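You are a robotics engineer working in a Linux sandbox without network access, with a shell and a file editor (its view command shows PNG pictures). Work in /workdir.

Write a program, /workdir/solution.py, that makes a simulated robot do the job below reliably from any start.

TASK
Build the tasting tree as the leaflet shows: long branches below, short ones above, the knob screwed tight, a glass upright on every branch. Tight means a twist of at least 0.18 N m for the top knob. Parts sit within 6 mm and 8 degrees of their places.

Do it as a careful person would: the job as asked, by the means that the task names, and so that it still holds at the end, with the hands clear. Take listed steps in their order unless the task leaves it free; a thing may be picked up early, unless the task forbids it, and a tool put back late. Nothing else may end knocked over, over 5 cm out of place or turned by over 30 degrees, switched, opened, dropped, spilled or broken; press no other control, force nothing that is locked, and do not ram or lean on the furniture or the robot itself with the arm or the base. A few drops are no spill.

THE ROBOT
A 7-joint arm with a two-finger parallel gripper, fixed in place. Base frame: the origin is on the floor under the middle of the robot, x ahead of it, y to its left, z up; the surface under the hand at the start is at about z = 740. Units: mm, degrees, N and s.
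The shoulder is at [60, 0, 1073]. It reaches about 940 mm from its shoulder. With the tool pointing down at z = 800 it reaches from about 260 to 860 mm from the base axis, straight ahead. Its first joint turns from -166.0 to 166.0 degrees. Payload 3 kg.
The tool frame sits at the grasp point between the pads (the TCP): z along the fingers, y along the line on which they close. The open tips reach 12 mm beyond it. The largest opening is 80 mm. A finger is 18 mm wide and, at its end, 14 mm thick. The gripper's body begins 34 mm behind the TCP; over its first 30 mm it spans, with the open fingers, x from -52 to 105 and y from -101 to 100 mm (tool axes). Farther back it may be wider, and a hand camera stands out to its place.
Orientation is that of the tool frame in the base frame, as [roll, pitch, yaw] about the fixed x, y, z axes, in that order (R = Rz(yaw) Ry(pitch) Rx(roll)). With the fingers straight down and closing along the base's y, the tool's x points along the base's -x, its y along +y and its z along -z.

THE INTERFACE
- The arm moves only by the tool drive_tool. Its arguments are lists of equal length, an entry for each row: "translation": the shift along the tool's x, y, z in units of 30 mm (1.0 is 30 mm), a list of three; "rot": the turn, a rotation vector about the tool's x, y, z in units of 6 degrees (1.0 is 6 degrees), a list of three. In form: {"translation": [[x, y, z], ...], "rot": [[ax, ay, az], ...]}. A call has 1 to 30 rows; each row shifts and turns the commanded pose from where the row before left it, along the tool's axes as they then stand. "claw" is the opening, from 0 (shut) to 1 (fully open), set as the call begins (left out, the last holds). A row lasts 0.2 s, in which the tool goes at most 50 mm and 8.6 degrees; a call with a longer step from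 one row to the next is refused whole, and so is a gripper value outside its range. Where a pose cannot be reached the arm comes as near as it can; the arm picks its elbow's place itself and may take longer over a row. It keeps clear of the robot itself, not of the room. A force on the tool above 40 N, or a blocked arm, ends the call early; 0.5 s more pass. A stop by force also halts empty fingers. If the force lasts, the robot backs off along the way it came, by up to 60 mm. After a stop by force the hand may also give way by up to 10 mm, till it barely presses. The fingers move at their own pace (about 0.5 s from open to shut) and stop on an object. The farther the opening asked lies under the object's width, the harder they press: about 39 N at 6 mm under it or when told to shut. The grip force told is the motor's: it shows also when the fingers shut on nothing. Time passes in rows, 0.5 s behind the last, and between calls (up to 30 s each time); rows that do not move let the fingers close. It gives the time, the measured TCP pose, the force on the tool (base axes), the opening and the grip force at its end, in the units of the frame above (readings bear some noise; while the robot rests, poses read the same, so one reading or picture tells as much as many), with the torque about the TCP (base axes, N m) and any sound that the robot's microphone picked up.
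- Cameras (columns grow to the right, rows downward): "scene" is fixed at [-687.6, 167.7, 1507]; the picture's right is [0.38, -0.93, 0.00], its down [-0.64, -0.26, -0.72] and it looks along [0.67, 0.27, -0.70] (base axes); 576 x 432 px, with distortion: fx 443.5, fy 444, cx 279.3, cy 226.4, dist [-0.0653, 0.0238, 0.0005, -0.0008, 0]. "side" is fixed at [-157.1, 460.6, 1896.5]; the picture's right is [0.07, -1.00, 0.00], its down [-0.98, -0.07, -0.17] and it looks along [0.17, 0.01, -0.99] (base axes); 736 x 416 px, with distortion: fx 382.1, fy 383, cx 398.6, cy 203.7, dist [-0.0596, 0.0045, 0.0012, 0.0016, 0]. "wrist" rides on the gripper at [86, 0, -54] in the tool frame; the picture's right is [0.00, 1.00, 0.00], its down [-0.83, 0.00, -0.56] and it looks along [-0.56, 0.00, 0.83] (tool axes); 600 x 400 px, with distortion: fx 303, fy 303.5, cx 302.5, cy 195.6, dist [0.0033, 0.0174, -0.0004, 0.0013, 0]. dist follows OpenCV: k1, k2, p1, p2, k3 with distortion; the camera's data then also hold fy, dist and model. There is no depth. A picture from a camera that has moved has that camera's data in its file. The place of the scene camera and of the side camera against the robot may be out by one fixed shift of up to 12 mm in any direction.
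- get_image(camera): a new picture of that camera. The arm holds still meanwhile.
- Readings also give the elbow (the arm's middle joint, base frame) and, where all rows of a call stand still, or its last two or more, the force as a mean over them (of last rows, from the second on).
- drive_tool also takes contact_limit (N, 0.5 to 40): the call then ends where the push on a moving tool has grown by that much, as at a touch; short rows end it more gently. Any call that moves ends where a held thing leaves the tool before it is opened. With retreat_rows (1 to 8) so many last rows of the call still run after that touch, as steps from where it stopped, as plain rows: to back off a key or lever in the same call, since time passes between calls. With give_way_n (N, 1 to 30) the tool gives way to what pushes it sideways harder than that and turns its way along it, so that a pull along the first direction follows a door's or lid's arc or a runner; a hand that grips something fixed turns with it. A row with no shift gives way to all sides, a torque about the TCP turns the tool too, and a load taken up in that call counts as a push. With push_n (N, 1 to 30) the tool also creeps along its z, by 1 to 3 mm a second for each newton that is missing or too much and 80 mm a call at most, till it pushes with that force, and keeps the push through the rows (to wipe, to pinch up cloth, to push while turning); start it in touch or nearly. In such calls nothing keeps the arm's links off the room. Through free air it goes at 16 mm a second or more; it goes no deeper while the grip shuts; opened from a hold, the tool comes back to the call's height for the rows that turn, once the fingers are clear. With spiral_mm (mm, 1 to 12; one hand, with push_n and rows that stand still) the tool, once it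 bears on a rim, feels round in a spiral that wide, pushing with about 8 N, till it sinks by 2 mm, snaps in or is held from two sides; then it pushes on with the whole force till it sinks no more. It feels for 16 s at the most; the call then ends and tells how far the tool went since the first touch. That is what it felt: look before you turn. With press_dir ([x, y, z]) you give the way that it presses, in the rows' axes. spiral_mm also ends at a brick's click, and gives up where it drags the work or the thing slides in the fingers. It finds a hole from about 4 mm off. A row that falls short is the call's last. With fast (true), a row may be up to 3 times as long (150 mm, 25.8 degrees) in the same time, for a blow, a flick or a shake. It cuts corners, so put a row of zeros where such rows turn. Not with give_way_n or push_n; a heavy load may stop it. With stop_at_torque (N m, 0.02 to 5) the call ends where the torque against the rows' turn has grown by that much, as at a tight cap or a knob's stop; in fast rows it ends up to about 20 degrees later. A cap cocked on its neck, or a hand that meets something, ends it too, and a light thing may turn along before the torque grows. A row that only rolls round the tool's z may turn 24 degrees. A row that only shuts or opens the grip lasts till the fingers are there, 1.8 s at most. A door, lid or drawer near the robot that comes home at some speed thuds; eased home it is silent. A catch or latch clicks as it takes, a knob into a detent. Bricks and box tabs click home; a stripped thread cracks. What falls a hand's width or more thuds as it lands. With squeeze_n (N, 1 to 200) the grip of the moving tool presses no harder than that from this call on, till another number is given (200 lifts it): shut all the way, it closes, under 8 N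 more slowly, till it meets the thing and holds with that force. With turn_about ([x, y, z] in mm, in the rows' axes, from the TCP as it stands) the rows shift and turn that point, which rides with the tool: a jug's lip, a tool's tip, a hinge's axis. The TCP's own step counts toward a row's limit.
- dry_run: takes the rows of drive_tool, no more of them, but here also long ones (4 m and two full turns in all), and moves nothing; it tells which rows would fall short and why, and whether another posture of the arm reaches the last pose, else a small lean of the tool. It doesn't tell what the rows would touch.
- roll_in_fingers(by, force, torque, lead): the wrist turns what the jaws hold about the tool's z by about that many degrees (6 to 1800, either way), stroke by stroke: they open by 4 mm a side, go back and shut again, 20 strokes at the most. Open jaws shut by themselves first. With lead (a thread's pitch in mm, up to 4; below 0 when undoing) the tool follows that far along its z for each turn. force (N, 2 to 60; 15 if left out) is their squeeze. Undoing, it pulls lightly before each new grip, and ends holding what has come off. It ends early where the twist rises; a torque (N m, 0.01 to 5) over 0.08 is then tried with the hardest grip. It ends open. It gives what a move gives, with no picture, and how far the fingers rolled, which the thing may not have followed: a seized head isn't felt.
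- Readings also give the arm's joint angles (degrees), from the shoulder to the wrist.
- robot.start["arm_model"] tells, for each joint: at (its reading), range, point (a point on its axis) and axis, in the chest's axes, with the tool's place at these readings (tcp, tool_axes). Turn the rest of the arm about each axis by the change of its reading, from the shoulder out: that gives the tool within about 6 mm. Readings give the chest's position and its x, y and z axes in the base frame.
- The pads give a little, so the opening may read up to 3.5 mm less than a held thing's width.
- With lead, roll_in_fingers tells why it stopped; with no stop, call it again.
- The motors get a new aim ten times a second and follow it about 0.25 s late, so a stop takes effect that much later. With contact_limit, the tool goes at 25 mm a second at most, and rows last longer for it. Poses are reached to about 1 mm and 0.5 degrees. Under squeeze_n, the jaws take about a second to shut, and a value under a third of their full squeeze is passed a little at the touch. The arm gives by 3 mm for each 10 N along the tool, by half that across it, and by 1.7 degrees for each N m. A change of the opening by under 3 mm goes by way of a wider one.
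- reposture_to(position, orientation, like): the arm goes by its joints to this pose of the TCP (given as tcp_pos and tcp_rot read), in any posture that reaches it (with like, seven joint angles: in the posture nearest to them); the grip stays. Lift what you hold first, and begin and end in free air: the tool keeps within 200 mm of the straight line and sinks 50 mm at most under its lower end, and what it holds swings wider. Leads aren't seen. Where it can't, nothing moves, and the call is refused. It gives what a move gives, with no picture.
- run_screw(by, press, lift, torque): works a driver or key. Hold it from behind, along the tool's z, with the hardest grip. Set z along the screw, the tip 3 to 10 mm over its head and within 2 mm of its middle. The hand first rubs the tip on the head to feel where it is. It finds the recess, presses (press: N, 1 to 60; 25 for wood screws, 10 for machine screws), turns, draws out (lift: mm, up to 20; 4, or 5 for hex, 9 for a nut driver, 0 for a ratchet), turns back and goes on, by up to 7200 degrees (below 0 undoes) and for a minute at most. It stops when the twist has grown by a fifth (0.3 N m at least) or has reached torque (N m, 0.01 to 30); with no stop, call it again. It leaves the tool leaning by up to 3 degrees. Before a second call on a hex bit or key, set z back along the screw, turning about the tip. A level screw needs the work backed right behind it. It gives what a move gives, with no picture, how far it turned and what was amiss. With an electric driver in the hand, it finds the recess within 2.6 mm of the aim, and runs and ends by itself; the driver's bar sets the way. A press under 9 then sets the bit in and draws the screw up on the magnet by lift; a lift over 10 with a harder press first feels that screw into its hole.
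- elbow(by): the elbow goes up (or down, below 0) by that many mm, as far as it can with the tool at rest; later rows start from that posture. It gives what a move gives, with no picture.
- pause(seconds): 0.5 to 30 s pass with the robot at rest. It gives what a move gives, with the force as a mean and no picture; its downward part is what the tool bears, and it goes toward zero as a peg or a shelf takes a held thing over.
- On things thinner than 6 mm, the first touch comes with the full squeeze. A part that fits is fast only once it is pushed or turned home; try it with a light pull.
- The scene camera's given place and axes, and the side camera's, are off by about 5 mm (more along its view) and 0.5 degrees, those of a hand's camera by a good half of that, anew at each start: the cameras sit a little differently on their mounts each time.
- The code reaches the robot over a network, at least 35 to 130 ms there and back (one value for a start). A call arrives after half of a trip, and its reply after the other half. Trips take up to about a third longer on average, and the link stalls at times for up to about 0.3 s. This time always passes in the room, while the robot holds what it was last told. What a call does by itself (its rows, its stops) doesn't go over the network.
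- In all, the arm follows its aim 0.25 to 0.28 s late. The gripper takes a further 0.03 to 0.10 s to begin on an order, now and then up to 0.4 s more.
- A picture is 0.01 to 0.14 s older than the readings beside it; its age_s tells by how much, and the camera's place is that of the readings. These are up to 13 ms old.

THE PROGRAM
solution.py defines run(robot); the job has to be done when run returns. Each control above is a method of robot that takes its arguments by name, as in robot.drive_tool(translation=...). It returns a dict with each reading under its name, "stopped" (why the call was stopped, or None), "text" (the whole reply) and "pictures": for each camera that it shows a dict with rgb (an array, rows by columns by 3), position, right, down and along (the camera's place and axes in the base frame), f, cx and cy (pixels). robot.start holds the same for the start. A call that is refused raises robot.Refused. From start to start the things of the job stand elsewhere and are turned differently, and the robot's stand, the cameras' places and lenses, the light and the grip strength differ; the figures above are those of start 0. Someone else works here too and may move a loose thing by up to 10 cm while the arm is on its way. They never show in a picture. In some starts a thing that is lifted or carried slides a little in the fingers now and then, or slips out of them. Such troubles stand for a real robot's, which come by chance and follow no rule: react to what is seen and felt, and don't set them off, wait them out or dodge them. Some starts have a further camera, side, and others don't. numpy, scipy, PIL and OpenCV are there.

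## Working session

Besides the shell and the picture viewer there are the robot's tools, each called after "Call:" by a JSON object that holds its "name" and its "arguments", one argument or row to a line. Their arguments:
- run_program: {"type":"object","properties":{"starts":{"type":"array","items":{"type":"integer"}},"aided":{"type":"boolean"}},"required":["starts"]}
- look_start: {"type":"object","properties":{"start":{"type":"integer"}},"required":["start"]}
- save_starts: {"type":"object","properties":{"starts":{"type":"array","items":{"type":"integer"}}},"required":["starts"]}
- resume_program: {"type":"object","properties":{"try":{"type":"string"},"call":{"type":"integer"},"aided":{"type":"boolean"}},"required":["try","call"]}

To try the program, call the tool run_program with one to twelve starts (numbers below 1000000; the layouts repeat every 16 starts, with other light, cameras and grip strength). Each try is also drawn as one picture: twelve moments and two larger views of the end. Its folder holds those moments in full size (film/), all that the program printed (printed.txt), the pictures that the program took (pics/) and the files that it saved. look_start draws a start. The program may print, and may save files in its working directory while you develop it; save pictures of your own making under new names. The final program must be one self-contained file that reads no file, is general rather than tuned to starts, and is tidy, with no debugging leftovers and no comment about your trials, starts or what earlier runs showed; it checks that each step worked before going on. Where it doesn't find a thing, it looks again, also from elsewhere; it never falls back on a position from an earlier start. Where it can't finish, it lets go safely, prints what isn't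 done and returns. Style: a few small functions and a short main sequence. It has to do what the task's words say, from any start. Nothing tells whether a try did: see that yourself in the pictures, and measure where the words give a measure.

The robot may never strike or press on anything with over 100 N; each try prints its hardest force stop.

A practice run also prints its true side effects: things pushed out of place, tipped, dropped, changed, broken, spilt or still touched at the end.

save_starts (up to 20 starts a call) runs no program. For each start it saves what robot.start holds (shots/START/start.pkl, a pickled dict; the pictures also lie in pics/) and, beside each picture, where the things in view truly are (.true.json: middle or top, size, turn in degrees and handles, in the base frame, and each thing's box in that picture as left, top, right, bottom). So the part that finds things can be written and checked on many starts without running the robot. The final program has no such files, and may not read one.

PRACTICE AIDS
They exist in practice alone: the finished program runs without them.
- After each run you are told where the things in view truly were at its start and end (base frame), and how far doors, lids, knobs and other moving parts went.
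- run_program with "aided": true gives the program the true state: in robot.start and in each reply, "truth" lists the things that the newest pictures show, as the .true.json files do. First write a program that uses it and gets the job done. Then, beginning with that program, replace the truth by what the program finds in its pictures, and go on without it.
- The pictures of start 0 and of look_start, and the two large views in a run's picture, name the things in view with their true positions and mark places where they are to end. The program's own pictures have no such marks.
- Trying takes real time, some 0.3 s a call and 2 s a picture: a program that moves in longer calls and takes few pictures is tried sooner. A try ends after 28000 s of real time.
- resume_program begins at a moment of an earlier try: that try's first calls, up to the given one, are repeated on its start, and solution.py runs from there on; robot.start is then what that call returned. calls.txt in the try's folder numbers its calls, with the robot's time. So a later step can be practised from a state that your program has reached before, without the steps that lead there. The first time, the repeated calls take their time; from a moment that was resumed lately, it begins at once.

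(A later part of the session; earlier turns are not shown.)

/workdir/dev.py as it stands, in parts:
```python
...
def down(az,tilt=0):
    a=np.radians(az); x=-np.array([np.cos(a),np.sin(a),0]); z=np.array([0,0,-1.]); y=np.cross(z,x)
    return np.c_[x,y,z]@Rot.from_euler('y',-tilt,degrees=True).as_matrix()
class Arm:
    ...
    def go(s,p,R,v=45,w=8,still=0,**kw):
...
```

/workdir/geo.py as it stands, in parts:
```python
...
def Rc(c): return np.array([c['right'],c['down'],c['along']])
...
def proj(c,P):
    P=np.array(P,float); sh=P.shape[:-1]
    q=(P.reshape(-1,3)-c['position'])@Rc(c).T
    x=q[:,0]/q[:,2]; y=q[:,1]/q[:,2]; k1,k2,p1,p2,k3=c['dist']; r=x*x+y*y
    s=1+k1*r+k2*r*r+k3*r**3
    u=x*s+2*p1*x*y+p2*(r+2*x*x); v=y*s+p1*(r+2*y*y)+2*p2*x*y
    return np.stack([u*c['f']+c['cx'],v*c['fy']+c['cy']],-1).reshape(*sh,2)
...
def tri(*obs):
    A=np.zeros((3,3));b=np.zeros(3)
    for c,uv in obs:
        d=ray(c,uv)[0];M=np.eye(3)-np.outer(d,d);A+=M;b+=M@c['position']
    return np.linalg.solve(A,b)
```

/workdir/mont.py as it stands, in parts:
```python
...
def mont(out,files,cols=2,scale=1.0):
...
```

View /workdir/v/a.png

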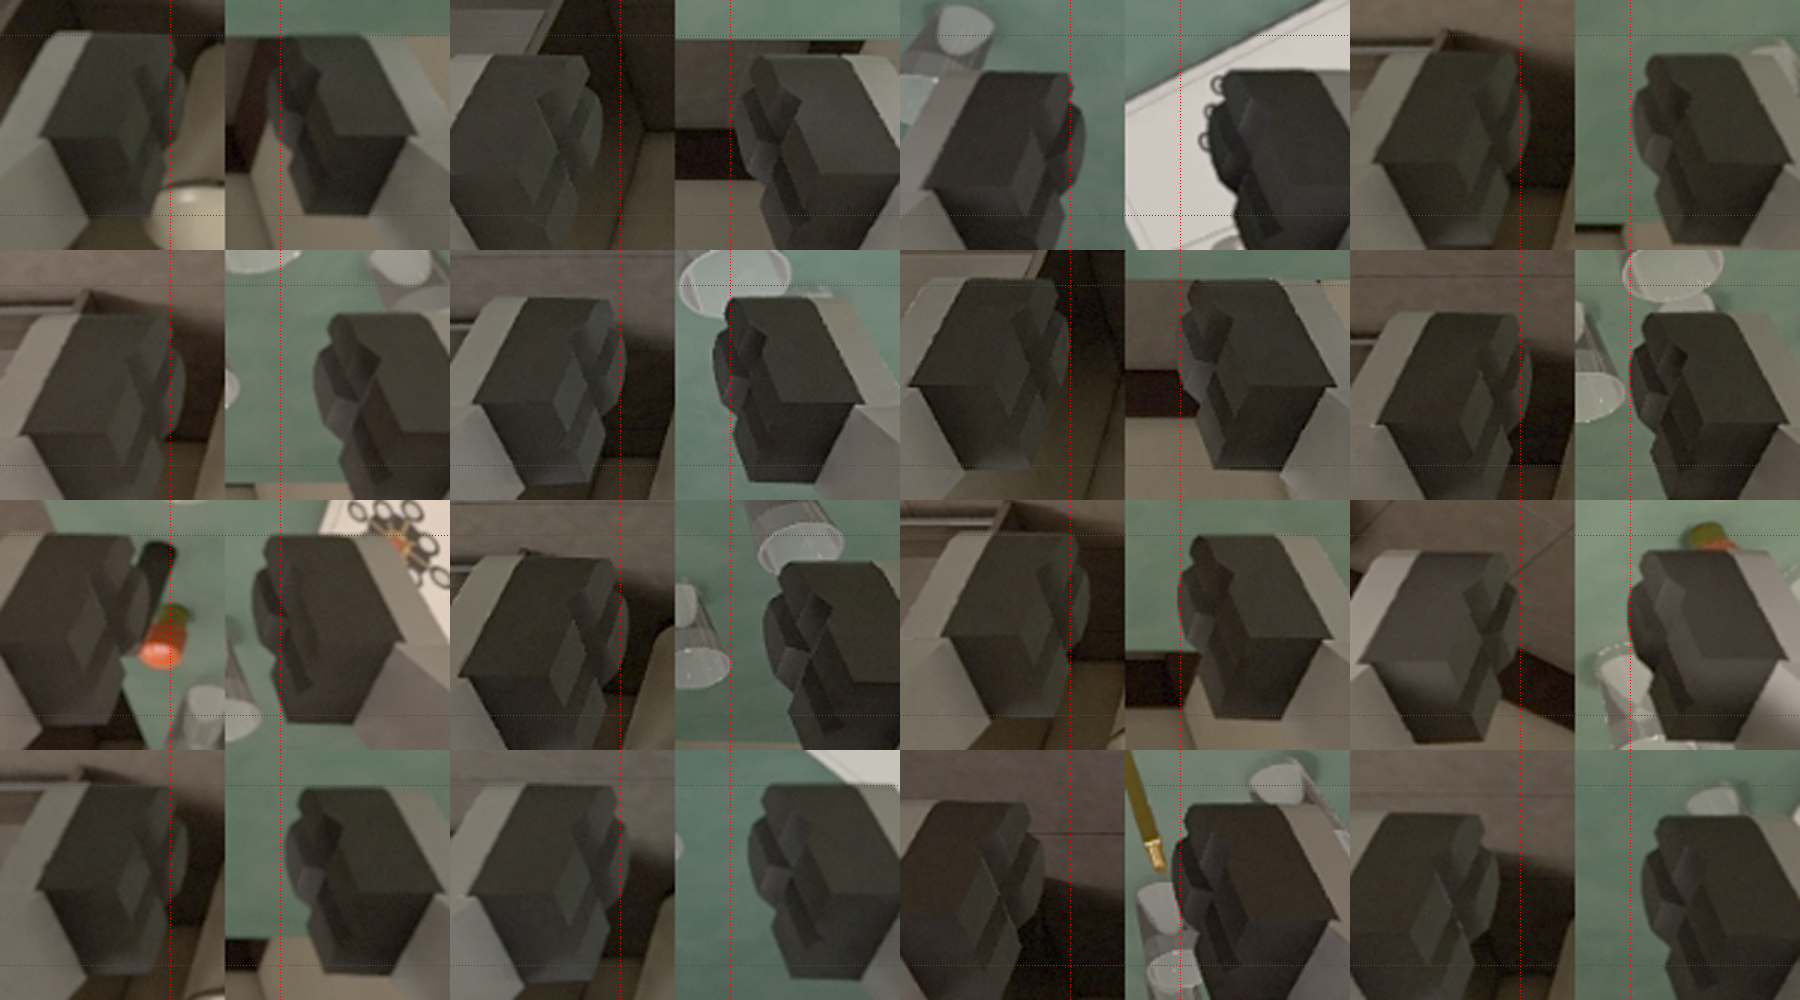

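View /workdir/v/b.png

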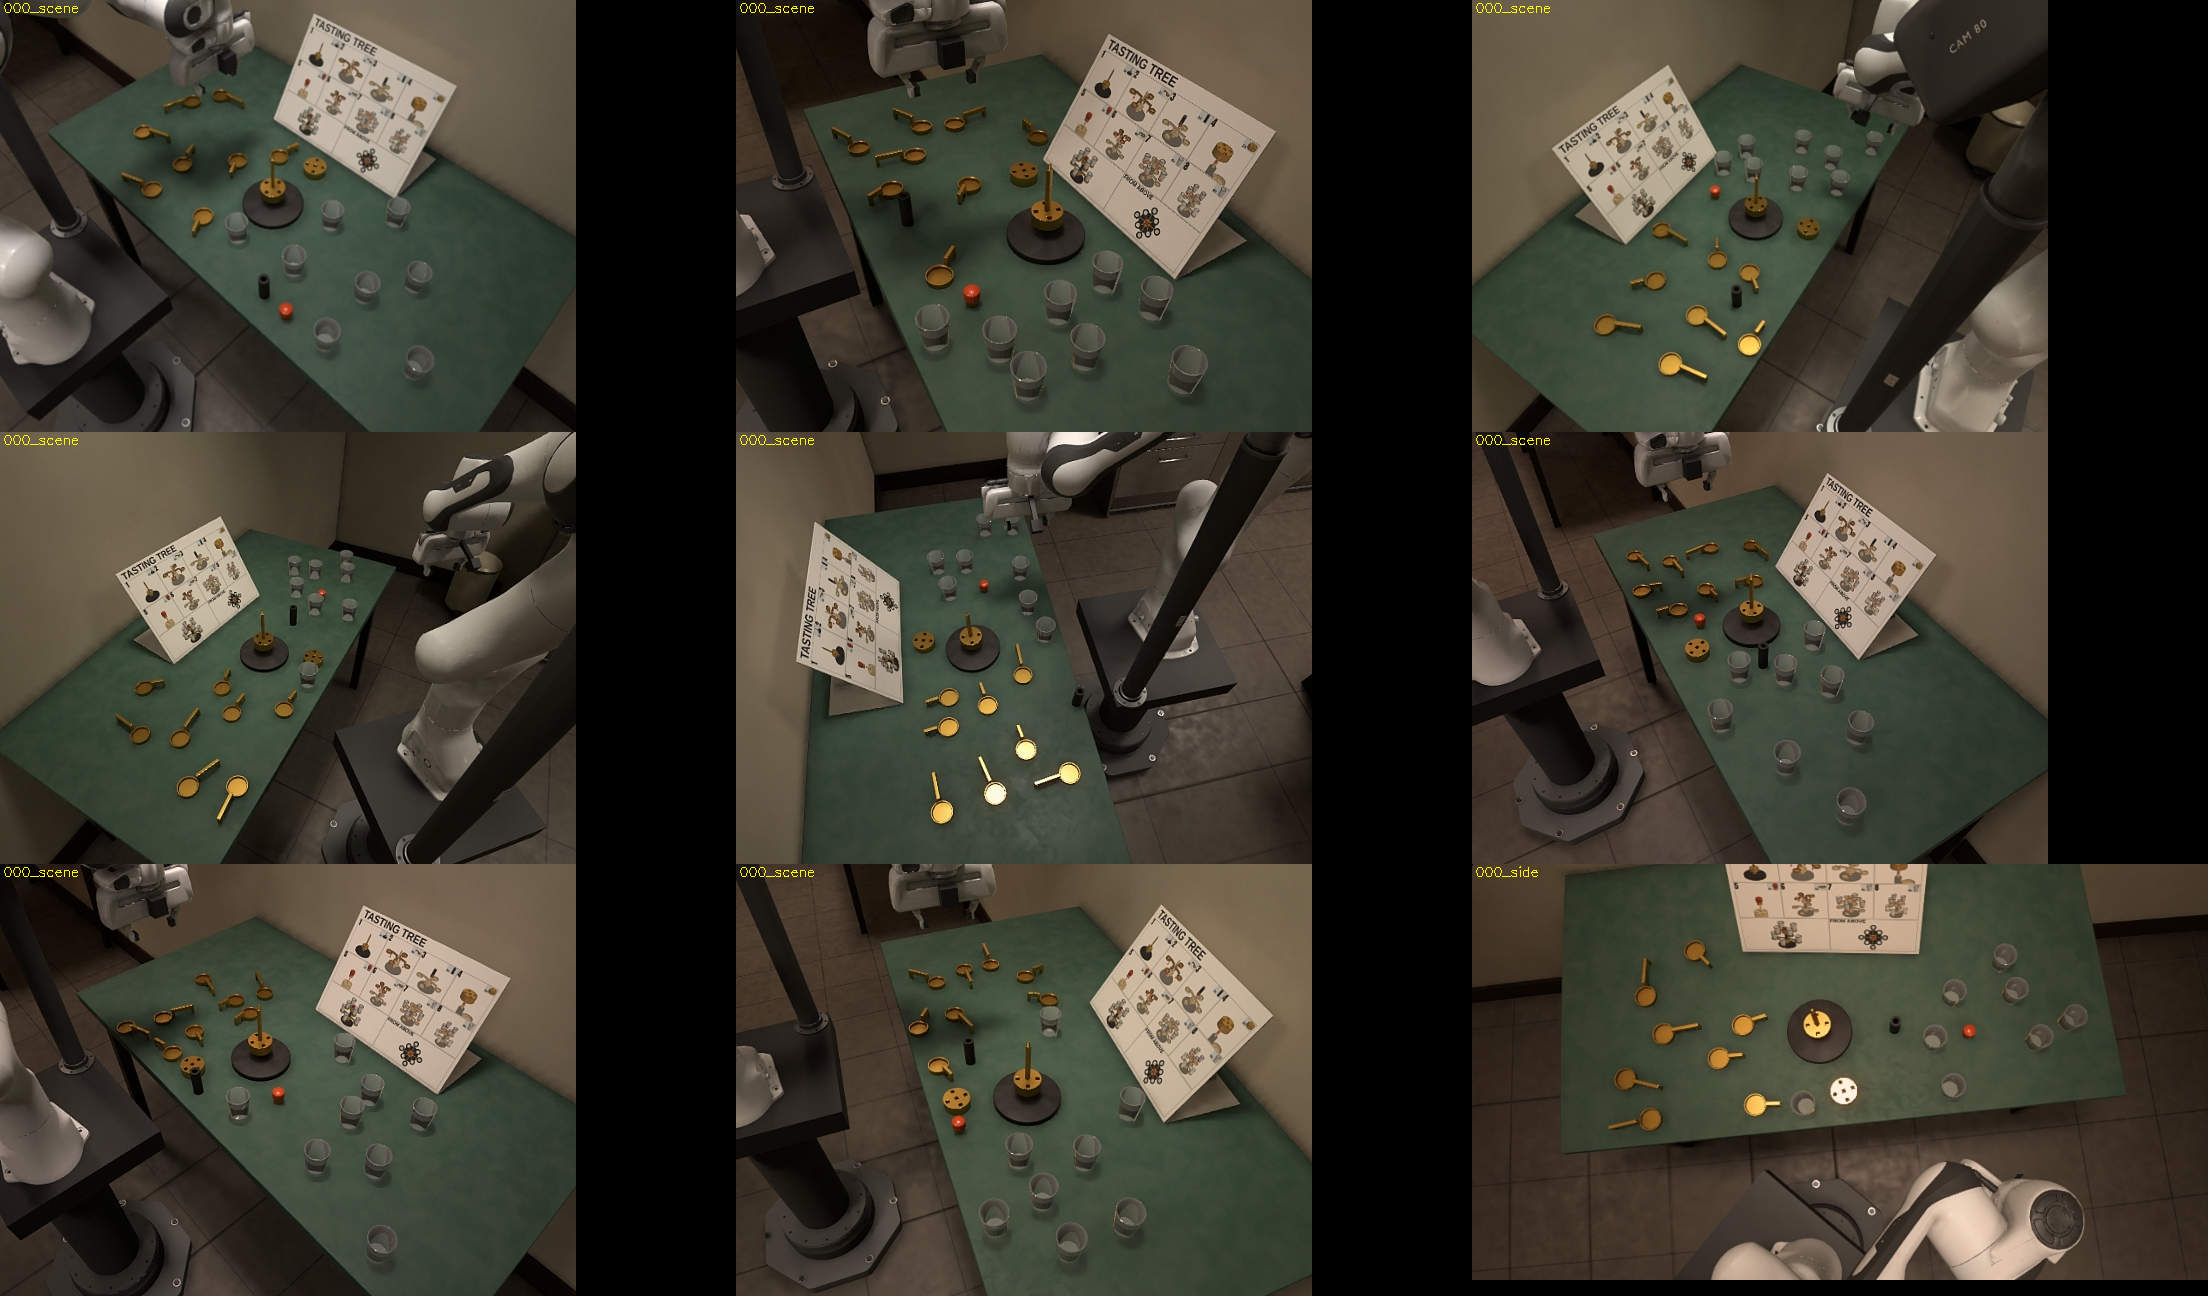

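```bash
cd /workdir; cat > meas.py <<'E'
import numpy as np, cv2, pickle
from scipy.spatial.transform import Rotation as Rot
from scipy.ndimage import map_coordinates
from scipy.optimize import least_squares
from geo import *
np.set_printoptions(precision=2,suppress=True,linewidth=150)
def rz(a): return Rot.from_euler('z',a,degrees=True).as_matrix()
def box(c,half,z0,z1,yaw=0,hole=False): return ('hole' if hole else 'box',np.array([c[0],c[1],(z0+z1)/2]),np.array([half[0],half[1],(z1-z0)/2]),yaw)
def cyl(c,r,z0,z1,r1=None,kind='cyl'): return (kind,np.array(c,float),r,r if r1 is None else r1,z0,z1)
def seg(a,b,n):
    t=(np.arange(n)+1)/(n+1); return a+np.outer(t,b-a),np.tile((b-a)/(np.linalg.norm(b-a)+1e-9),(n,1))
def circ(c,r,z,n):
    a=np.arange(n)*2*np.pi/n; return np.c_[c[0]+r*np.cos(a),c[1]+r*np.sin(a),np.full(n,z)],np.c_[-np.sin(a),np.cos(a),0*a]
def edges(solids,eye):
    out=[]
    for s in solids:
        if s[0] in('box','hole'):
            _,c,h,yaw=s;R=rz(yaw);q=np.array([[1,1],[-1,1],[-1,-1],[1,-1]])
            top=c+np.c_[q,np.ones(4)]*h@R.T;bot=c+np.c_[q,-np.ones(4)]*h@R.T
            for i in range(4):
                out.append(seg(top[i],top[i-1],4 if s[0]=='hole' else 8))
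                if s[0]=='box': out+=[seg(bot[i],bot[i-1],8),seg(bot[i],top[i],8)]
        else:
            k,c,r0,r1,z0,z1=s
            out.append(circ(c,r1,z1,48))
            if k!='ring':
                out.append(circ(c,r0,z0,48))
                d=eye[:2]-c;D=np.linalg.norm(d);re=r0+(r1-r0)*(eye[2]-z0)/(z1-z0);b=np.arccos(min(re/D,1));a=np.arctan2(d[1],d[0])
                for t in(a+b,a-b):
                    u=np.array([np.cos(t),np.sin(t)]);out.append(seg(np.r_[c+r0*u,z0],np.r_[c+r1*u,z1],8))
    return np.vstack([o[0] for o in out]),np.vstack([o[1] for o in out])
def hidden(P,eye,solids,e=0.25):
    hid=np.zeros(len(P),bool);D=eye-P
    for s in solids:
        if s[0]=='box':
            R=rz(s[3]);p=(P-s[1])@R;d=D@R+1e-9;h=s[2]-e
            a=(-h-p)/d;b=(h-p)/d;lo=np.minimum(a,b).max(1);hi=np.maximum(a,b).min(1)
        elif s[0] in('cyl',):
            _,c,r0,r1,z0,z1=s;r=min(r0,r1)-e;p=P[:,:2]-c;d=D[:,:2];A=(d*d).sum(1);B=(p*d).sum(1);q=B*B-A*((p*p).sum(1)-r*r)
            sq=np.sqrt(np.maximum(q,0));a=(z0+e-P[:,2])/D[:,2];b=(z1-e-P[:,2])/D[:,2]
            lo=np.maximum((-B-sq)/A,np.minimum(a,b));hi=np.minimum((-B+sq)/A,np.maximum(a,b))
        else: continue
        hid|=(hi>np.maximum(lo,0)+1e-6)&(lo<1)
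    return hid
def feat(rgb):
    a=np.sqrt(rgb.astype(np.float32)+4);l=np.log(rgb.astype(np.float32)+8)
    return np.dstack([a.mean(2)*.25,(l[...,0]-l[...,1])*2,(l[...,1]-l[...,2])*1.5])
def corrected(c,h):
    c=dict(c);M=Rc(c);c['position']=c['position']+M.T@h[:3];M=Rot.from_rotvec(h[3:6],degrees=True).as_matrix().T@M
    c['right'],c['down'],c['along']=M;return c
def fingers(uv,c):
    w=c.get('width',80)/80
    return (uv[:,1]>272)&(np.abs(uv[:,0]-302)>100*w-8)&(np.abs(uv[:,0]-302)<150*w+(uv[:,1]-272)*1.4)
def match(c,uv,n,rng):
    if 'F' not in c: c['F']=feat(c['rgb'])
    s=np.arange(-rng-1,rng+1.01,.5);t=np.c_[-n[:,1],n[:,0]];prof=0
    for o in(-1,0,1):
        q=uv[:,None]+s[None,:,None]*n[:,None]+o*t[:,None]
        prof=prof+np.stack([map_coordinates(c['F'][...,k],[q[...,1],q[...,0]],order=1,mode='nearest') for k in range(3)],-1)/3
    g=np.linalg.norm(prof[:,3:]-prof[:,:-3],axis=2);s=(s[3:]+s[:-3])/2
    pk=(g[:,1:-1]>=g[:,2:])&(g[:,1:-1]>=g[:,:-2]);sc=np.minimum(g[:,1:-1],.5)*pk*np.exp(-(s[1:-1]/rng)**2)
    i=sc.argmax(1)+1;k=np.arange(len(i));a,b,d=g[k,i-1],g[k,i],g[k,i+1]
    off=s[i]+.5*np.clip(.5*(a-d)/(a-2*b+d-1e-9),-1,1)
    return off,(sc.max(1)>.08)
def fit(views,items,par,free,rngs=(6,4,3,2,2,1.5),prior={}):
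    "items: (model(par)->solids, pose names, view ids)"
    def geom(p,it,v):
        f,name,_=it;c=corrected(views[v],np.array([p['h%d'%i] for i in range(6)]))
        o=np.array([p[name+'x'],p[name+'y'],740.+p.get(name+'z',0)]);R=rz(p[name+'a']);eye=R.T@(c['position']-o);S=f(p);P,T=edges(S,eye)
        return c,P@R.T+o,T@R.T,(P,eye,S)
    for rng in rngs:
        obs=[]
        for it in items:
            for v in it[2]:
                c,P,T,hh=geom(par,it,v);uv=proj(c,P);t=proj(c,P+T*.1)-uv;L=np.linalg.norm(t,axis=1);t/=L[:,None]+1e-12;n=np.c_[-t[:,1],t[:,0]]
                ok=~hidden(*hh)&(uv>5).all(1)&(uv<[594,394]).all(1)&~fingers(uv,c)&(L>.03)
                views[v].setdefault('F',feat(views[v]['rgb']))
                off,good=match(views[v],uv,n,rng);ok&=good
                obs.append((it,v,ok,(uv+off[:,None]*n)[ok],n[ok]))
        def res(x,split=False):
            p=dict(par,**dict(zip(free,x)));r=[]
            for it,v,ok,q,n in obs:
                c,P,_,_=geom(p,it,v);r.append(((proj(c,P[ok])-q)*n).sum(1))
            if split: return r
            return np.r_[np.concatenate(r),[(p[k]-m)/s for k,(m,s) in prior.items()]]
        x=np.array([par[k] for k in free],float)
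        for _ in range(2):
            r=res(x);J=np.stack([(res(x+np.eye(len(x))[i]*.01)-r)/.01 for i in range(len(x))],1);d=0*x
            for _ in range(10):
                w=1/(1+((r+J@d)/(rng*.25))**2);H=J.T@(J*w[:,None])+1e-2*np.eye(len(x));d=-np.linalg.solve(H,J.T@(w*r))
            x=x+d
            break
        par.update(zip(free,x))
    print(' '.join(f'{k}={par[k]:.2f}({s:.2f})' for k,s in zip(free,.4*np.sqrt(np.diag(np.linalg.inv(H))))))
    R=res(x,True)
    for (it,v,ok,q,n),r in zip(obs,R):
        w=1/(1+(r/.5)**2);sh=np.linalg.solve(n.T@(n*w[:,None])+1e-3*np.eye(2),n.T@(w*r))
        print(f'{it[1]}{v}:n{len(r)} med{np.median(abs(r)):.2f} sh{sh}',end=' | ')
    print()
    return geom
def draw(views,items,par,geom,out,Z=3,cols=4,size=480):
    from mont import mont
    ims=[]
    for it in items:
        for v in it[2]:
            c,P,T,hh=geom(par,it,v);uv=proj(c,P)[~hidden(*hh)];lo=uv.min(0);hi=uv.max(0);lo=np.maximum(lo,0);hi=np.minimum(hi,[600,400]);Z=size/((hi-lo).max()+16);m=(lo+hi)/2
            A=np.array([[Z,0,size/2-Z*m[0]],[0,Z,size/2-Z*m[1]]])
            im=cv2.warpAffine((255*(c['rgb'][:,:,::-1]/255.)**.6).astype(np.uint8),A,(size,size),flags=cv2.INTER_CUBIC)
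            for u in uv: cv2.circle(im,tuple(np.round((A@np.r_[u,1])*16).astype(int).tolist()),16,(255,0,255),-1,cv2.LINE_AA,4)
            ims.append(im)
    mont(out,ims,cols,1)
E
python3 -c "
from meas import *
S=pickle.load(open('runs/003_start0/shots.pkl','rb'))
o=lambda i,x,y,cx,cy:(S[i],(cx-65+x/3.8,cy-55+y/3.8))
print('stud top',tri(o(1,88,160,150,55),o(2,112,362,140,190),o(3,318,97,470,55),o(5,162,327,140,160),o(6,186,300,285,75)))
print('hub top',tri((S[0],(229,116)),(S[4],(367,108)),(S[5],(203,128)),(S[6],(285,75))))
print('disc',tri((S[0],(243,130)),(S[4],(354,123))))
print('knob',tri((S[0],(243,321)),(S[4],(168,155)),(S[5],(266,291))))
"
```

```text
stud top [ 83.04 511.32 912.03]
hub top [ 84.96 509.84 805.06]
disc [   6.48  591.05 1139.32]
knob [ 82.11 687.58 765.87]
```

```bash
cd /workdir; cat > m1.py <<'E'
from meas import *
S=pickle.load(open('runs/003_start0/shots.pkl','rb'))
O=(0,0)
def foot(p):
    s=[cyl(O,p['dr'],0,p['dh']),cyl(O,p['hr'],p['hz0'],p['hz1']),box(O,[p['rw']]*2,p['hz1'],p['rz'],45),cyl(O,p['sr'],p['rz'],p['sz'])]
    for a in range(4): s.append(box((rz(90*a)@[p['sR'],0,0])[:2],[p['sw']]*2,p['hz1']-1,p['hz1'],hole=True))
    return s
def hub(p):
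    s=[cyl(O,p['ur'],0,p['uh']),box(O,[p['cw']]*2,0,p['uh'],hole=True)]
    for a in range(4): s.append(box((rz(90*a)@[p['uR'],0,0])[:2],[p['uw']]*2,0,p['uh'],hole=True))
    return s
def branch(L):
    def f(p):
        l=p[L];e=l-p['pe']
        return [cyl((l,0),p['br'],0,p['bh']),cyl((l,0),p['bi'],0,p['bh'],kind='ring'),box(O,[p['pw']]*2,0,p['pz']),box(((e-p['b0'])/2,0),[(e+p['b0'])/2,p['bw']],p['bz0'],p['bz1']),box((e-p['pl']/2,0),[p['pl']/2,p['bw']],0,p['bz0'])]
    return f
par=dict(dr=75,dh=12,hr=30,hz0=40,hz1=64,rw=4,rz=162,sr=3,sz=174,sR=21,sw=4.2,fx=84,fy=511,fa=-6,ur=29.5,uh=24,cw=4.2,uR=21,uw=4.2,ux=28,uy=370,ua=48,
  L=83.5,Ls=54.5,pe=24.5,br=24.5,bh=12,bi=21.5,pw=4,pz=18,b0=4,bw=3.5,bz0=18,bz1=30,pl=7,la=-83,sa=-163)
par['lx'],par['ly']=np.array([-292,569])-(rz(-83)@[52,0,0])[:2]
par['sx'],par['sy']=np.array([-133,529])-(rz(-163)@[37.5,0,0])[:2]
par.update({'h%d'%i:0 for i in range(6)});H=['h%d'%i for i in range(6)]
if __name__=='__main__':
  items=[(foot,'f',range(9)),(hub,'u',[10,12,13,14]),(branch('L'),'l',[15,16,17,18,19]),(branch('Ls'),'s',[20,21,22,23])]
  pr={'h%d'%i:(0,6 if i<3 else 1) for i in range(6)}
  g=fit(S,items,par,H+'fx fy fa ux uy ua lx ly la sx sy sa dh hz1 rz'.split(),rngs=(12,9,6,6,4,3),prior=pr)
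  g=fit(S,items,par,list(par),rngs=(4,3,3,2,2,1.5,1.5),prior=pr)
  pickle.dump(par,open('par1.pkl','wb'))
  draw(S,[(foot,'f',[0,2,5,6]),(hub,'u',[12,14]),(branch('L'),'l',[16,17,19]),(branch('Ls'),'s',[20,21,23])],par,g,'v/a.png')
E
time python3 m1.py
```

```text
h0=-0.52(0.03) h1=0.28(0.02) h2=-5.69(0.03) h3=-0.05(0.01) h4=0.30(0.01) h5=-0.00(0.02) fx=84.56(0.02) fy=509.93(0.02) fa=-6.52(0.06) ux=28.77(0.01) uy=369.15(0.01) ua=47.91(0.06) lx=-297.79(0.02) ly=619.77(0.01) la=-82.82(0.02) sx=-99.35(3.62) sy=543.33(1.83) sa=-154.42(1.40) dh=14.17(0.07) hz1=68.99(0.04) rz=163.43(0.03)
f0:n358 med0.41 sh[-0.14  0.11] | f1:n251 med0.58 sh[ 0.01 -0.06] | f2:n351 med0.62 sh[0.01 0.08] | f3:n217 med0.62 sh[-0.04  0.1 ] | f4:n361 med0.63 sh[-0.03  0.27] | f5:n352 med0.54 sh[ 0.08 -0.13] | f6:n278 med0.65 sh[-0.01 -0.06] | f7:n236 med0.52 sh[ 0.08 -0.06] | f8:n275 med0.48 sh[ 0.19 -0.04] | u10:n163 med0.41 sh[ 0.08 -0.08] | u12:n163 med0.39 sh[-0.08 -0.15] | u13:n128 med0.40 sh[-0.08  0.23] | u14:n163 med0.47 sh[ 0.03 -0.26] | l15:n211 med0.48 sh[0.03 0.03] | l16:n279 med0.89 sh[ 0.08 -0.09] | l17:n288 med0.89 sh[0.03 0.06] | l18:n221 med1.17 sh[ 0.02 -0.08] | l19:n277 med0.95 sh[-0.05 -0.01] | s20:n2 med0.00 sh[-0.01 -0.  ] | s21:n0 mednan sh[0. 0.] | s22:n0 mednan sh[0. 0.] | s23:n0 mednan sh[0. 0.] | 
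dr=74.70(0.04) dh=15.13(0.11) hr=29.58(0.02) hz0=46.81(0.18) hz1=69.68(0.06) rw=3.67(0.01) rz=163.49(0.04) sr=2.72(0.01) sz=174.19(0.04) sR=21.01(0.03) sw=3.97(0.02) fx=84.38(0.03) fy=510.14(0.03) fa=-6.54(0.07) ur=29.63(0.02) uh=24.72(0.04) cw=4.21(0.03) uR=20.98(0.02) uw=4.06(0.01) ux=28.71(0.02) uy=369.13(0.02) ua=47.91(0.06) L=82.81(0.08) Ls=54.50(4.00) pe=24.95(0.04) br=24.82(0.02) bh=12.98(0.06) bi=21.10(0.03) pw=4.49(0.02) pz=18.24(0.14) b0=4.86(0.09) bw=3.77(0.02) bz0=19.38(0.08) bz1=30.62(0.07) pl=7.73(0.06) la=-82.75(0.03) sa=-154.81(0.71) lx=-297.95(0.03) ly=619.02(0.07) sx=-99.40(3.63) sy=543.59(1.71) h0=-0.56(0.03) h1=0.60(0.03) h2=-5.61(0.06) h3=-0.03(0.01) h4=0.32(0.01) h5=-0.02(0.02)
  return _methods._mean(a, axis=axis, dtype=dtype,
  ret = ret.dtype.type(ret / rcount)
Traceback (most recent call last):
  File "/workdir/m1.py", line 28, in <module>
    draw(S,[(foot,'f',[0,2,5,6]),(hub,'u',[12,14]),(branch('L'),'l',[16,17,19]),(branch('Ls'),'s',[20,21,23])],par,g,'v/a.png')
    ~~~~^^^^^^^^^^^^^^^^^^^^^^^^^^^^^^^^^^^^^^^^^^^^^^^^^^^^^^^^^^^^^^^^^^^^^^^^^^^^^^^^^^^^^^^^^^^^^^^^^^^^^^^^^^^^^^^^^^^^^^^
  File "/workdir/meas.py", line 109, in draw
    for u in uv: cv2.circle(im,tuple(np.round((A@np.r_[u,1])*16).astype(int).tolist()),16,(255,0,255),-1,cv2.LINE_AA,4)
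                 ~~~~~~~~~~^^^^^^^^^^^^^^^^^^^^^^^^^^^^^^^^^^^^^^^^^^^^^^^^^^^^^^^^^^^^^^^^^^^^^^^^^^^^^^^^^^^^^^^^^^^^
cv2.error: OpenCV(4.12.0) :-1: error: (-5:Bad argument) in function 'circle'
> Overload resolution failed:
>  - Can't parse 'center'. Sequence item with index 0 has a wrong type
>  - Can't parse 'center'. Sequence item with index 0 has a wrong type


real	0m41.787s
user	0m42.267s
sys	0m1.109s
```

View /workdir/v/a.png

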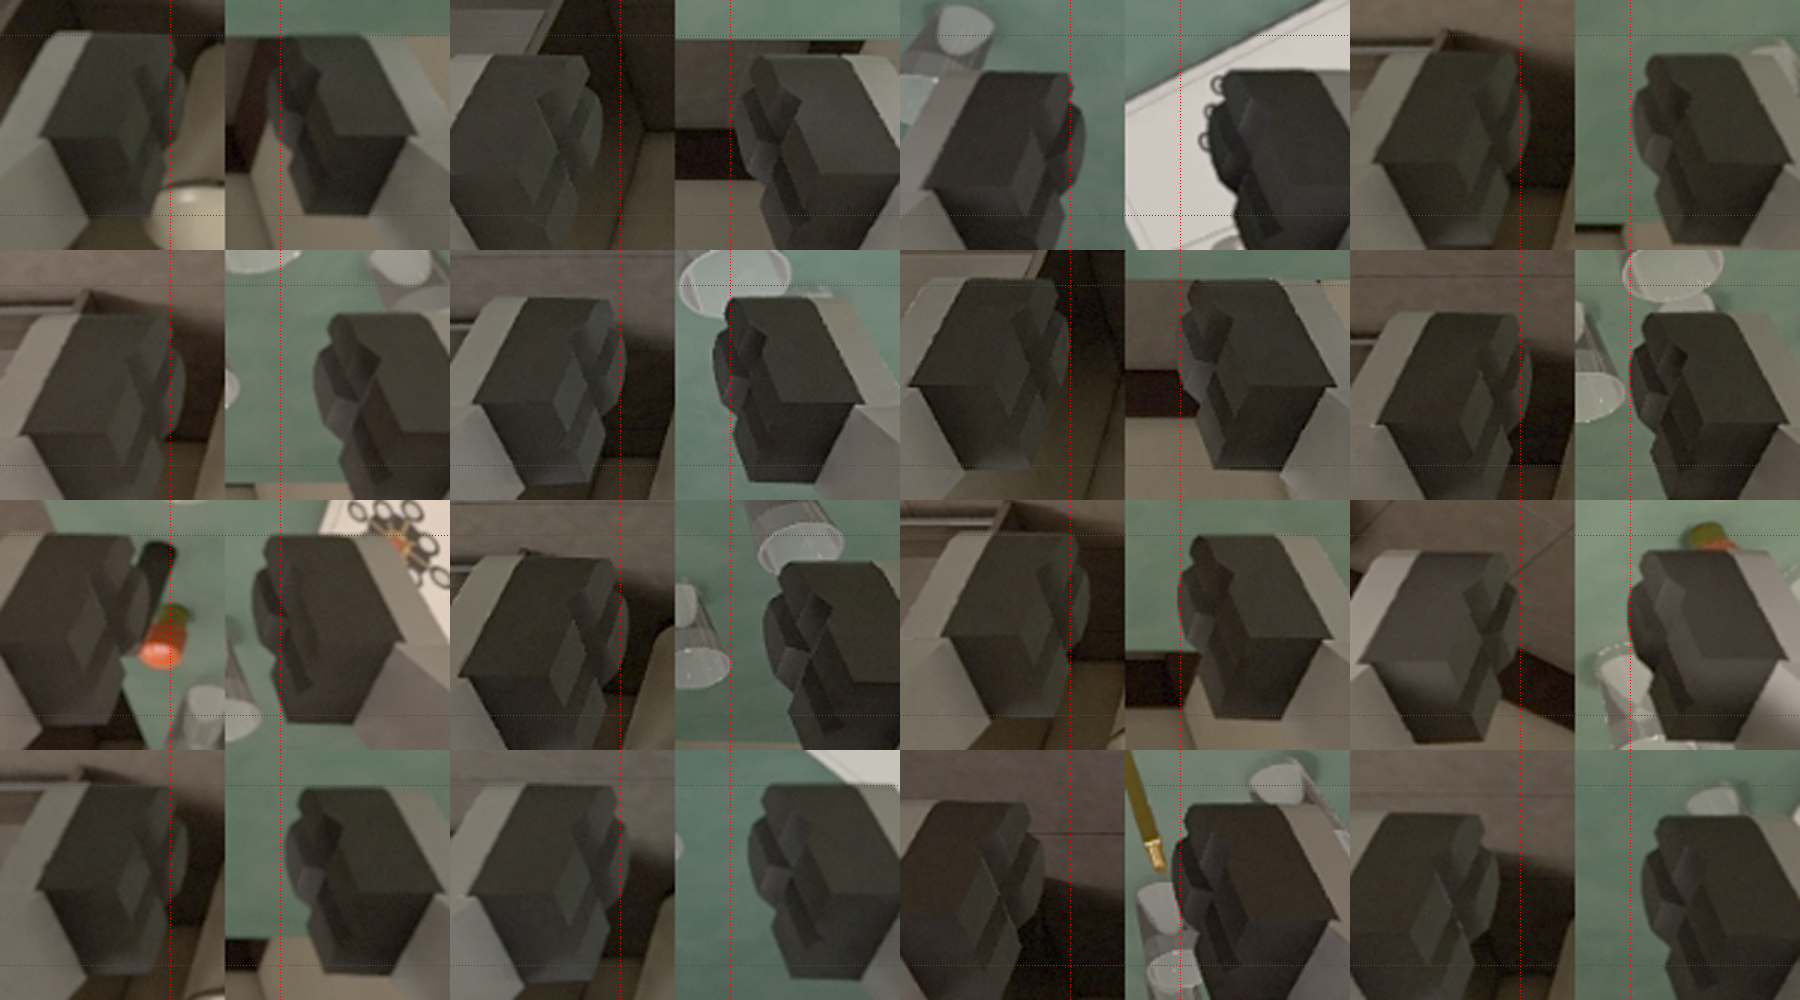

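```bash
cd /workdir; sed -i "s/p\['sz'\]/p['stz']/; s/ sz=174/ stz=174/; s/,sz=174/,stz=174/" m1.py; cat > m2.py <<'E'
from m1 import *
p0=pickle.load(open('par1.pkl','rb'))
for k in('sx','sy','sa'): p0[k]=par[k]
p0['stz']=p0.pop('sz');par=p0
sleeve=lambda p:[cyl(O,p['vr'],0,p['vh']),cyl(O,p['vi'],0,p['vh'],kind='ring')]
glass=lambda p:[cyl(O,p['g0'],0,p['gh'],p['g1']),cyl(O,p['gi'],0,p['gh'],kind='ring')]
knob=lambda p:[cyl(O,p['k0'],0,p['kz']),cyl(O,p['k1'],p['kz'],p['kh'])]
par.update(vr=12,vh=70,vi=6.5,vx=222.5,vy=543,va=0,g0=19,g1=25,gh=68,gi=23,gx=429.5,gy=473,ga=0,k0=10,k1=13,kz=12,kh=32,nx=82.5,ny=687,na=0)
pr={'h%d'%i:(0,6 if i<3 else 1) for i in range(6)}
it2=[(branch('Ls'),'s',[20,21,22,23]),(sleeve,'v',[24,25,26]),(glass,'g',[27,28,29]),(knob,'n',[0,1,2,3,4,5,6,8,31,32])]
g=fit(S,it2,par,'sx sy sa Ls vr vh vi vx vy g0 g1 gh gi gx gy k0 k1 kz kh nx ny'.split(),rngs=(5,4,3,3,2,2,1.5))
items=[(foot,'f',range(9)),(hub,'u',[10,12,13,14]),(branch('L'),'l',[15,16,17,18,19])]+it2
g=fit(S,items,par,[k for k in par if k not in('va','ga','na')],rngs=(2,2,1.5),prior=pr)
pickle.dump(par,open('par2.pkl','wb'))
draw(S,[(foot,'f',[2,5]),(hub,'u',[14]),(branch('L'),'l',[16,19]),(branch('Ls'),'s',[21,23]),(sleeve,'v',[24]),(glass,'g',[27,28]),(knob,'n',[5,31])],par,g,'v/a.png')
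E
time python3 m2.py | cut -c1-1500
```

```text
sx=-98.64(0.03) sy=538.63(0.02) sa=-163.22(0.03) Ls=53.35(0.03) vr=11.83(0.02) vh=70.19(0.06) vi=6.02(0.02) vx=222.58(0.02) vy=542.77(0.02) g0=19.19(0.05) g1=26.11(0.02) gh=68.86(0.04) gi=26.10(0.02) gx=429.63(0.02) gy=473.26(0.02) k0=9.70(0.04) k1=14.11(0.02) kz=17.17(0.11) kh=35.01(0.07) nx=81.45(0.02) ny=688.65(0.03)
s20:n193 med0.37 sh[-0.16 -0.09] | s21:n253 med0.41 sh[ 0.06 -0.04] | s22:n248 med0.53 sh[-0.01  0.  ] | s23:n203 med0.47 sh[-0.15 -0.02] | v24:n77 med0.30 sh[-0.24 -0.12] | v25:n126 med0.29 sh[0.04 0.01] | v26:n134 med0.45 sh[ 0.07 -0.19] | g27:n96 med0.14 sh[-0.19  0.01] | g28:n134 med0.23 sh[ 0.23 -0.01] | g29:n131 med0.15 sh[ 0.01 -0.04] | n0:n93 med0.52 sh[-0.01 -0.02] | n1:n118 med0.32 sh[ 0.11 -0.26] | n2:n118 med0.24 sh[-0.01  0.13] | n3:n105 med0.32 sh[-0.1  -0.06] | n4:n105 med0.29 sh[-0.04  0.1 ] | n5:n119 med0.31 sh[ 0.18 -0.26] | n6:n115 med0.22 sh[ 0.05 -0.05] | n8:n114 med0.22 sh[-0.01  0.15] | n31:n92 med0.37 sh[0.01 0.1 ] | n32:n88 med0.36 sh[-0.05  0.12] | 
dr=74.75(0.04) dh=14.92(0.10) hr=29.59(0.02) hz0=46.62(0.18) hz1=69.56(0.05) rw=3.67(0.01) rz=163.42(0.04) sr=2.72(0.01) sR=21.02(0.02) sw=3.98(0.02) fx=84.41(0.02) fy=510.10(0.02) fa=-6.55(0.07) ur=29.64(0.02) uh=24.64(0.04) cw=4.21(0.03) uR=20.99(0.02) uw=4.06(0.01) ux=28.73(0.02) uy=369.15(0.02) ua=47.89(0.06) L=82.97(0.06) Ls=53.46(0.05) pe=25.13(0.03) br=24.81(0.01) bh=13.01(0.04) bi=21.01(0.02) pw=4.49(0.02) pz=18.26(0.11) b0=4.93(0.05) bw=3.83(0.01) bz0=19.44(0.06) bz1=30.37(0.05) pl=7.70(0.05) la=-82.76(0.02) sa=-163.19(0.03) lx=-297.95(0.02) ly=619.08(0.05) sx=-98.61(0.05) sy=538.64(0.03) h0=-0.62(0.02) h1=0.60(0.02) h2=-5.62(0.05) h3=-0.01(0.01) h4=0.33(0.01) h5=-0.02(0.01) stz=174.17(0.04) vr=11.84(0.02) vh=70.13(0.06) vi=6.02(0.02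) vx=222.60(0.02) vy=542.75(0.02) g0=19.22(0.05) g1=26.11(0.02) gh=68.82(0.04) gi=26.10(0.02) gx=429.61(0.02) gy=473.24(0.02) k0=9.76(0.04) k1=14.11(0.02) kz=17.01(0.11) kh=34.86(0.07) nx=81.48(0.03) ny=688.69(0.04)
f0:n351 med0.29 sh[-0.26  0.04] | f1:n228 med0.34 sh[ 0.07 -0.18] | f2:n336 med0.38 sh[0.01 0.15] | f3:n205 med0.23 sh[0.1  0.04] | f4:n339 med0.35 sh[-0.1   0.24] | f5:n344 med0.28 sh[ 0.14 -0.11] | f6:n272 med0.24 sh[ 0.05 -0.04] | f7:n231 med0.26 sh[0.04 0.07] | f8:n265 med0.29 sh[0.14 0.07] | u10:n150 med0.37 sh[0.   0.03] | u12:n158 med0.21 sh[-0.03  0.  ] | u13:n128 med0.13 sh[-0.04  0.09] | u14:n155 med0.26 sh[ 0.09 -0.12] | l15:n207 med0.30 sh[0.01 0.02] | l16:n239 med0.31 sh[-0.06  0.02] | l17:n248 med0.52 sh[0.03 0.03] | l18:n208 med0.37 sh[ 0.04 -0.29] | l19:n217 med0.48 sh[-0.15 -0.07] | s20:n199 med0.33 sh[-0.08 -0.08] | s21:n251 med0.37 sh[ 0.02 -0.06] | s22:n248 med0.50 sh[-0.02  0.02] | s23:n206 med0.40 sh[-0.16  0.04] | v24:n73 med0.27 sh[-0.24 -0.11] | v25:n127 med0.30 sh[0.04 0.  ] | v26:n134 med0.46 sh[ 0.06 -0.18] | g27:n96 med0.12 sh[-0.18  0.06] | g28:n134 med0.23 sh[ 0.23 -0.  ] | g29:n131 med0.17 sh[ 0.06 -0.04] | n0:n93 med0.51 sh[-0.01  0.  ] | n1:n118 med0.31 sh[ 0.09 -0.24] | n2:n117 med0.26 sh[-0.04  0.14] | n3:n105 med0.32 sh[-0.1  -0.04] | n4:n105 med0.32 sh[-0.02  0.15] | n5:n120 med0.28 sh[ 0.16 -0.24] | n6:n115 med0.20 sh[ 0.04 -0.03] | n8:n114 med0.19 sh[-0.04  0.15] | n31:n92 med0.40 sh[0.03 0.12] | n32:n88 med0.36 sh[-0.07  0.12] | 
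real	0m33.106s
user	0m33.552s
sys	0m0.825s
```

View /workdir/v/a.png

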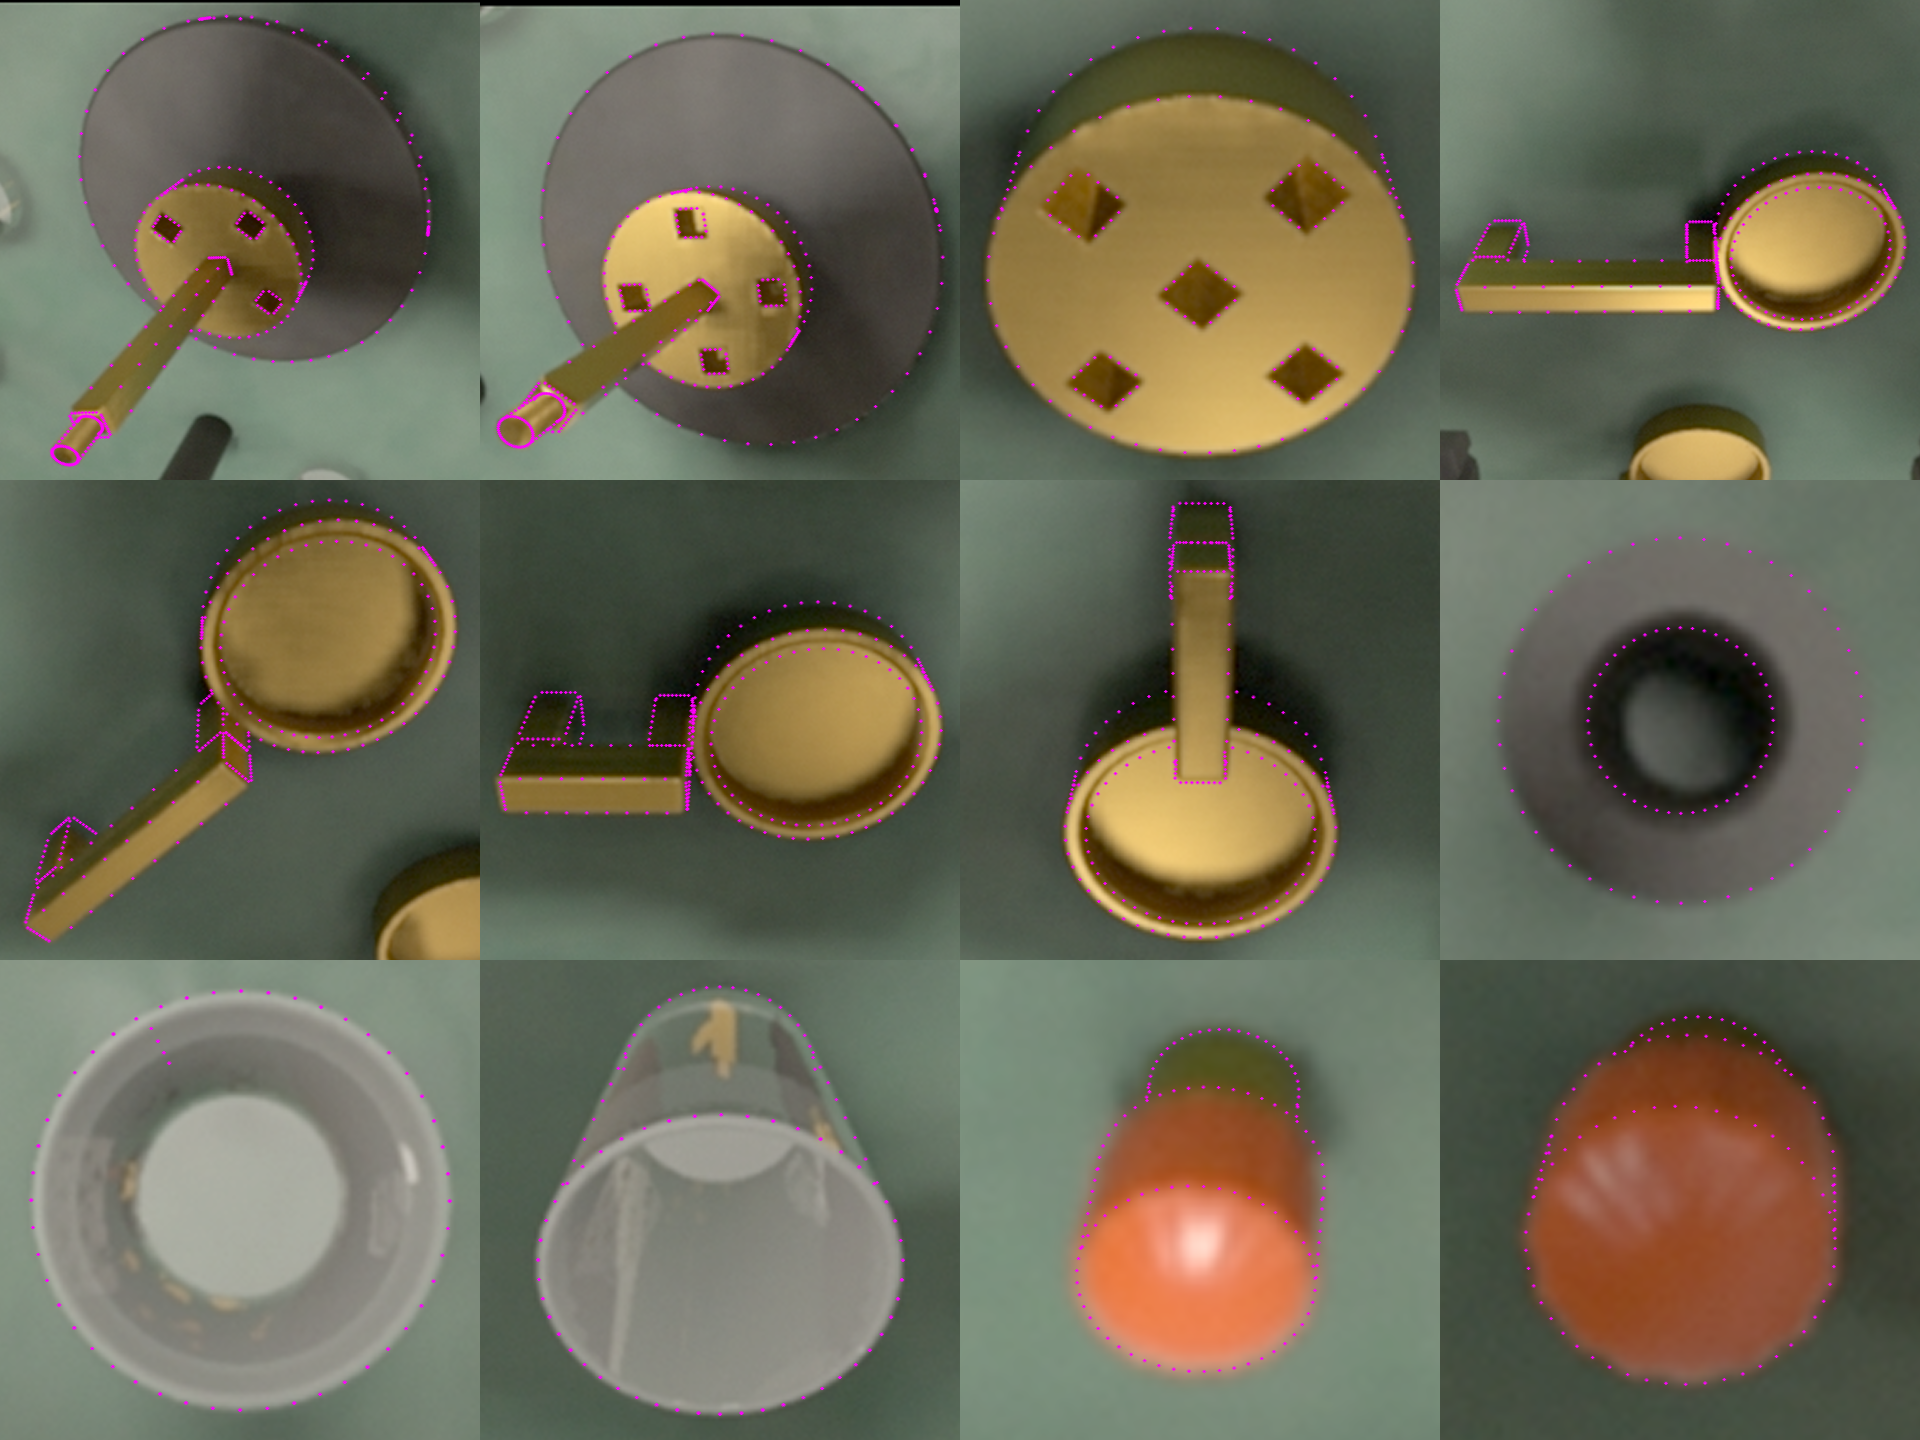

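```bash
cd /workdir; cat >> dev.py <<'E'
def rows(p0,R0,p,R,v=45,w=8):
    rv=Rot.from_matrix(R0.T@R).as_rotvec(degrees=True)
    n=int(max(1,np.ceil(np.linalg.norm(p-p0)/v),np.ceil(np.linalg.norm(rv)/w)))
    T=[];Q=[]
    for i in range(n):
        Ri=R0@Rot.from_rotvec(rv*i/n,degrees=True).as_matrix()
        T.append((Ri.T@(p-p0)/n/30).tolist());Q.append((rv/n/6).tolist())
    return T,Q
E
cat > solution.py <<'E'
import sys,time; sys.path.insert(0,'/workdir')
from dev import *
def run(robot):
    a=Arm(robot)
    a.go([0,550,1000],down(90));a.go([0,550,1000],down(90))
    for s in(1,-1):
        t=time.time();r=robot.dry_run(translation=[[0,0,0]]*30,rot=[[0,0,s*10/6]]*30);print(r,time.time()-t)
    for s in (-1,):
        for k in range(4):
            a.last=robot.drive_tool(translation=[[0,0,0]]*4,rot=[[0,0,s*20/6]]*4);print(a.last['tcp_pos'],a.last['tcp_rot'],a.last['joint angles'],a.last['elbow'],a.last['stopped'],a.last['clock'])
        print(a.last['text'])
        for k in range(7):
            a.last=robot.drive_tool(translation=[[0,0,0]]*4,rot=[[0,0,-s*20/6]]*4);print(a.last['tcp_pos'],a.last['tcp_rot'],a.last['joint angles'],a.last['elbow'],a.last['stopped'],a.last['clock'])
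        print(a.last['text'])
    a.go([0,550,1000],down(0));a.go([0,550,1000],down(90))
    # small moves
    cp=a.p.copy();R=down(90);rng=np.random.default_rng(0)
    for k in range(24):
        d=[np.array([0,0,-5.]),rng.normal(0,.6,3),np.array([0,0,5.]),rng.normal(0,.6,3)][k%4];n=4 if k%2==0 else 1
        cp+=d;t=time.time()
        a.last=robot.drive_tool(translation=[(R.T@d/n/30).tolist()]*n,rot=[[0,0,0]]*n);print(d,'err',a.p-cp,a.last['tcp_rot'],a.last['clock'],round(time.time()-t,2))
    a.go([-330,400,1170],down(120))
    S=[]
    for az in (120,75,30,210):
        a.go([-330,330,1170],down(az));t=time.time();c=robot.get_image(camera='scene')['pictures']['scene'];S.append(dict(c,p=a.p,R=a.R,q=a.last['joint angles']));print(time.time()-t)
    pickle.dump(S,open('hand.pkl','wb'))
E
```

```text
(no output)
```

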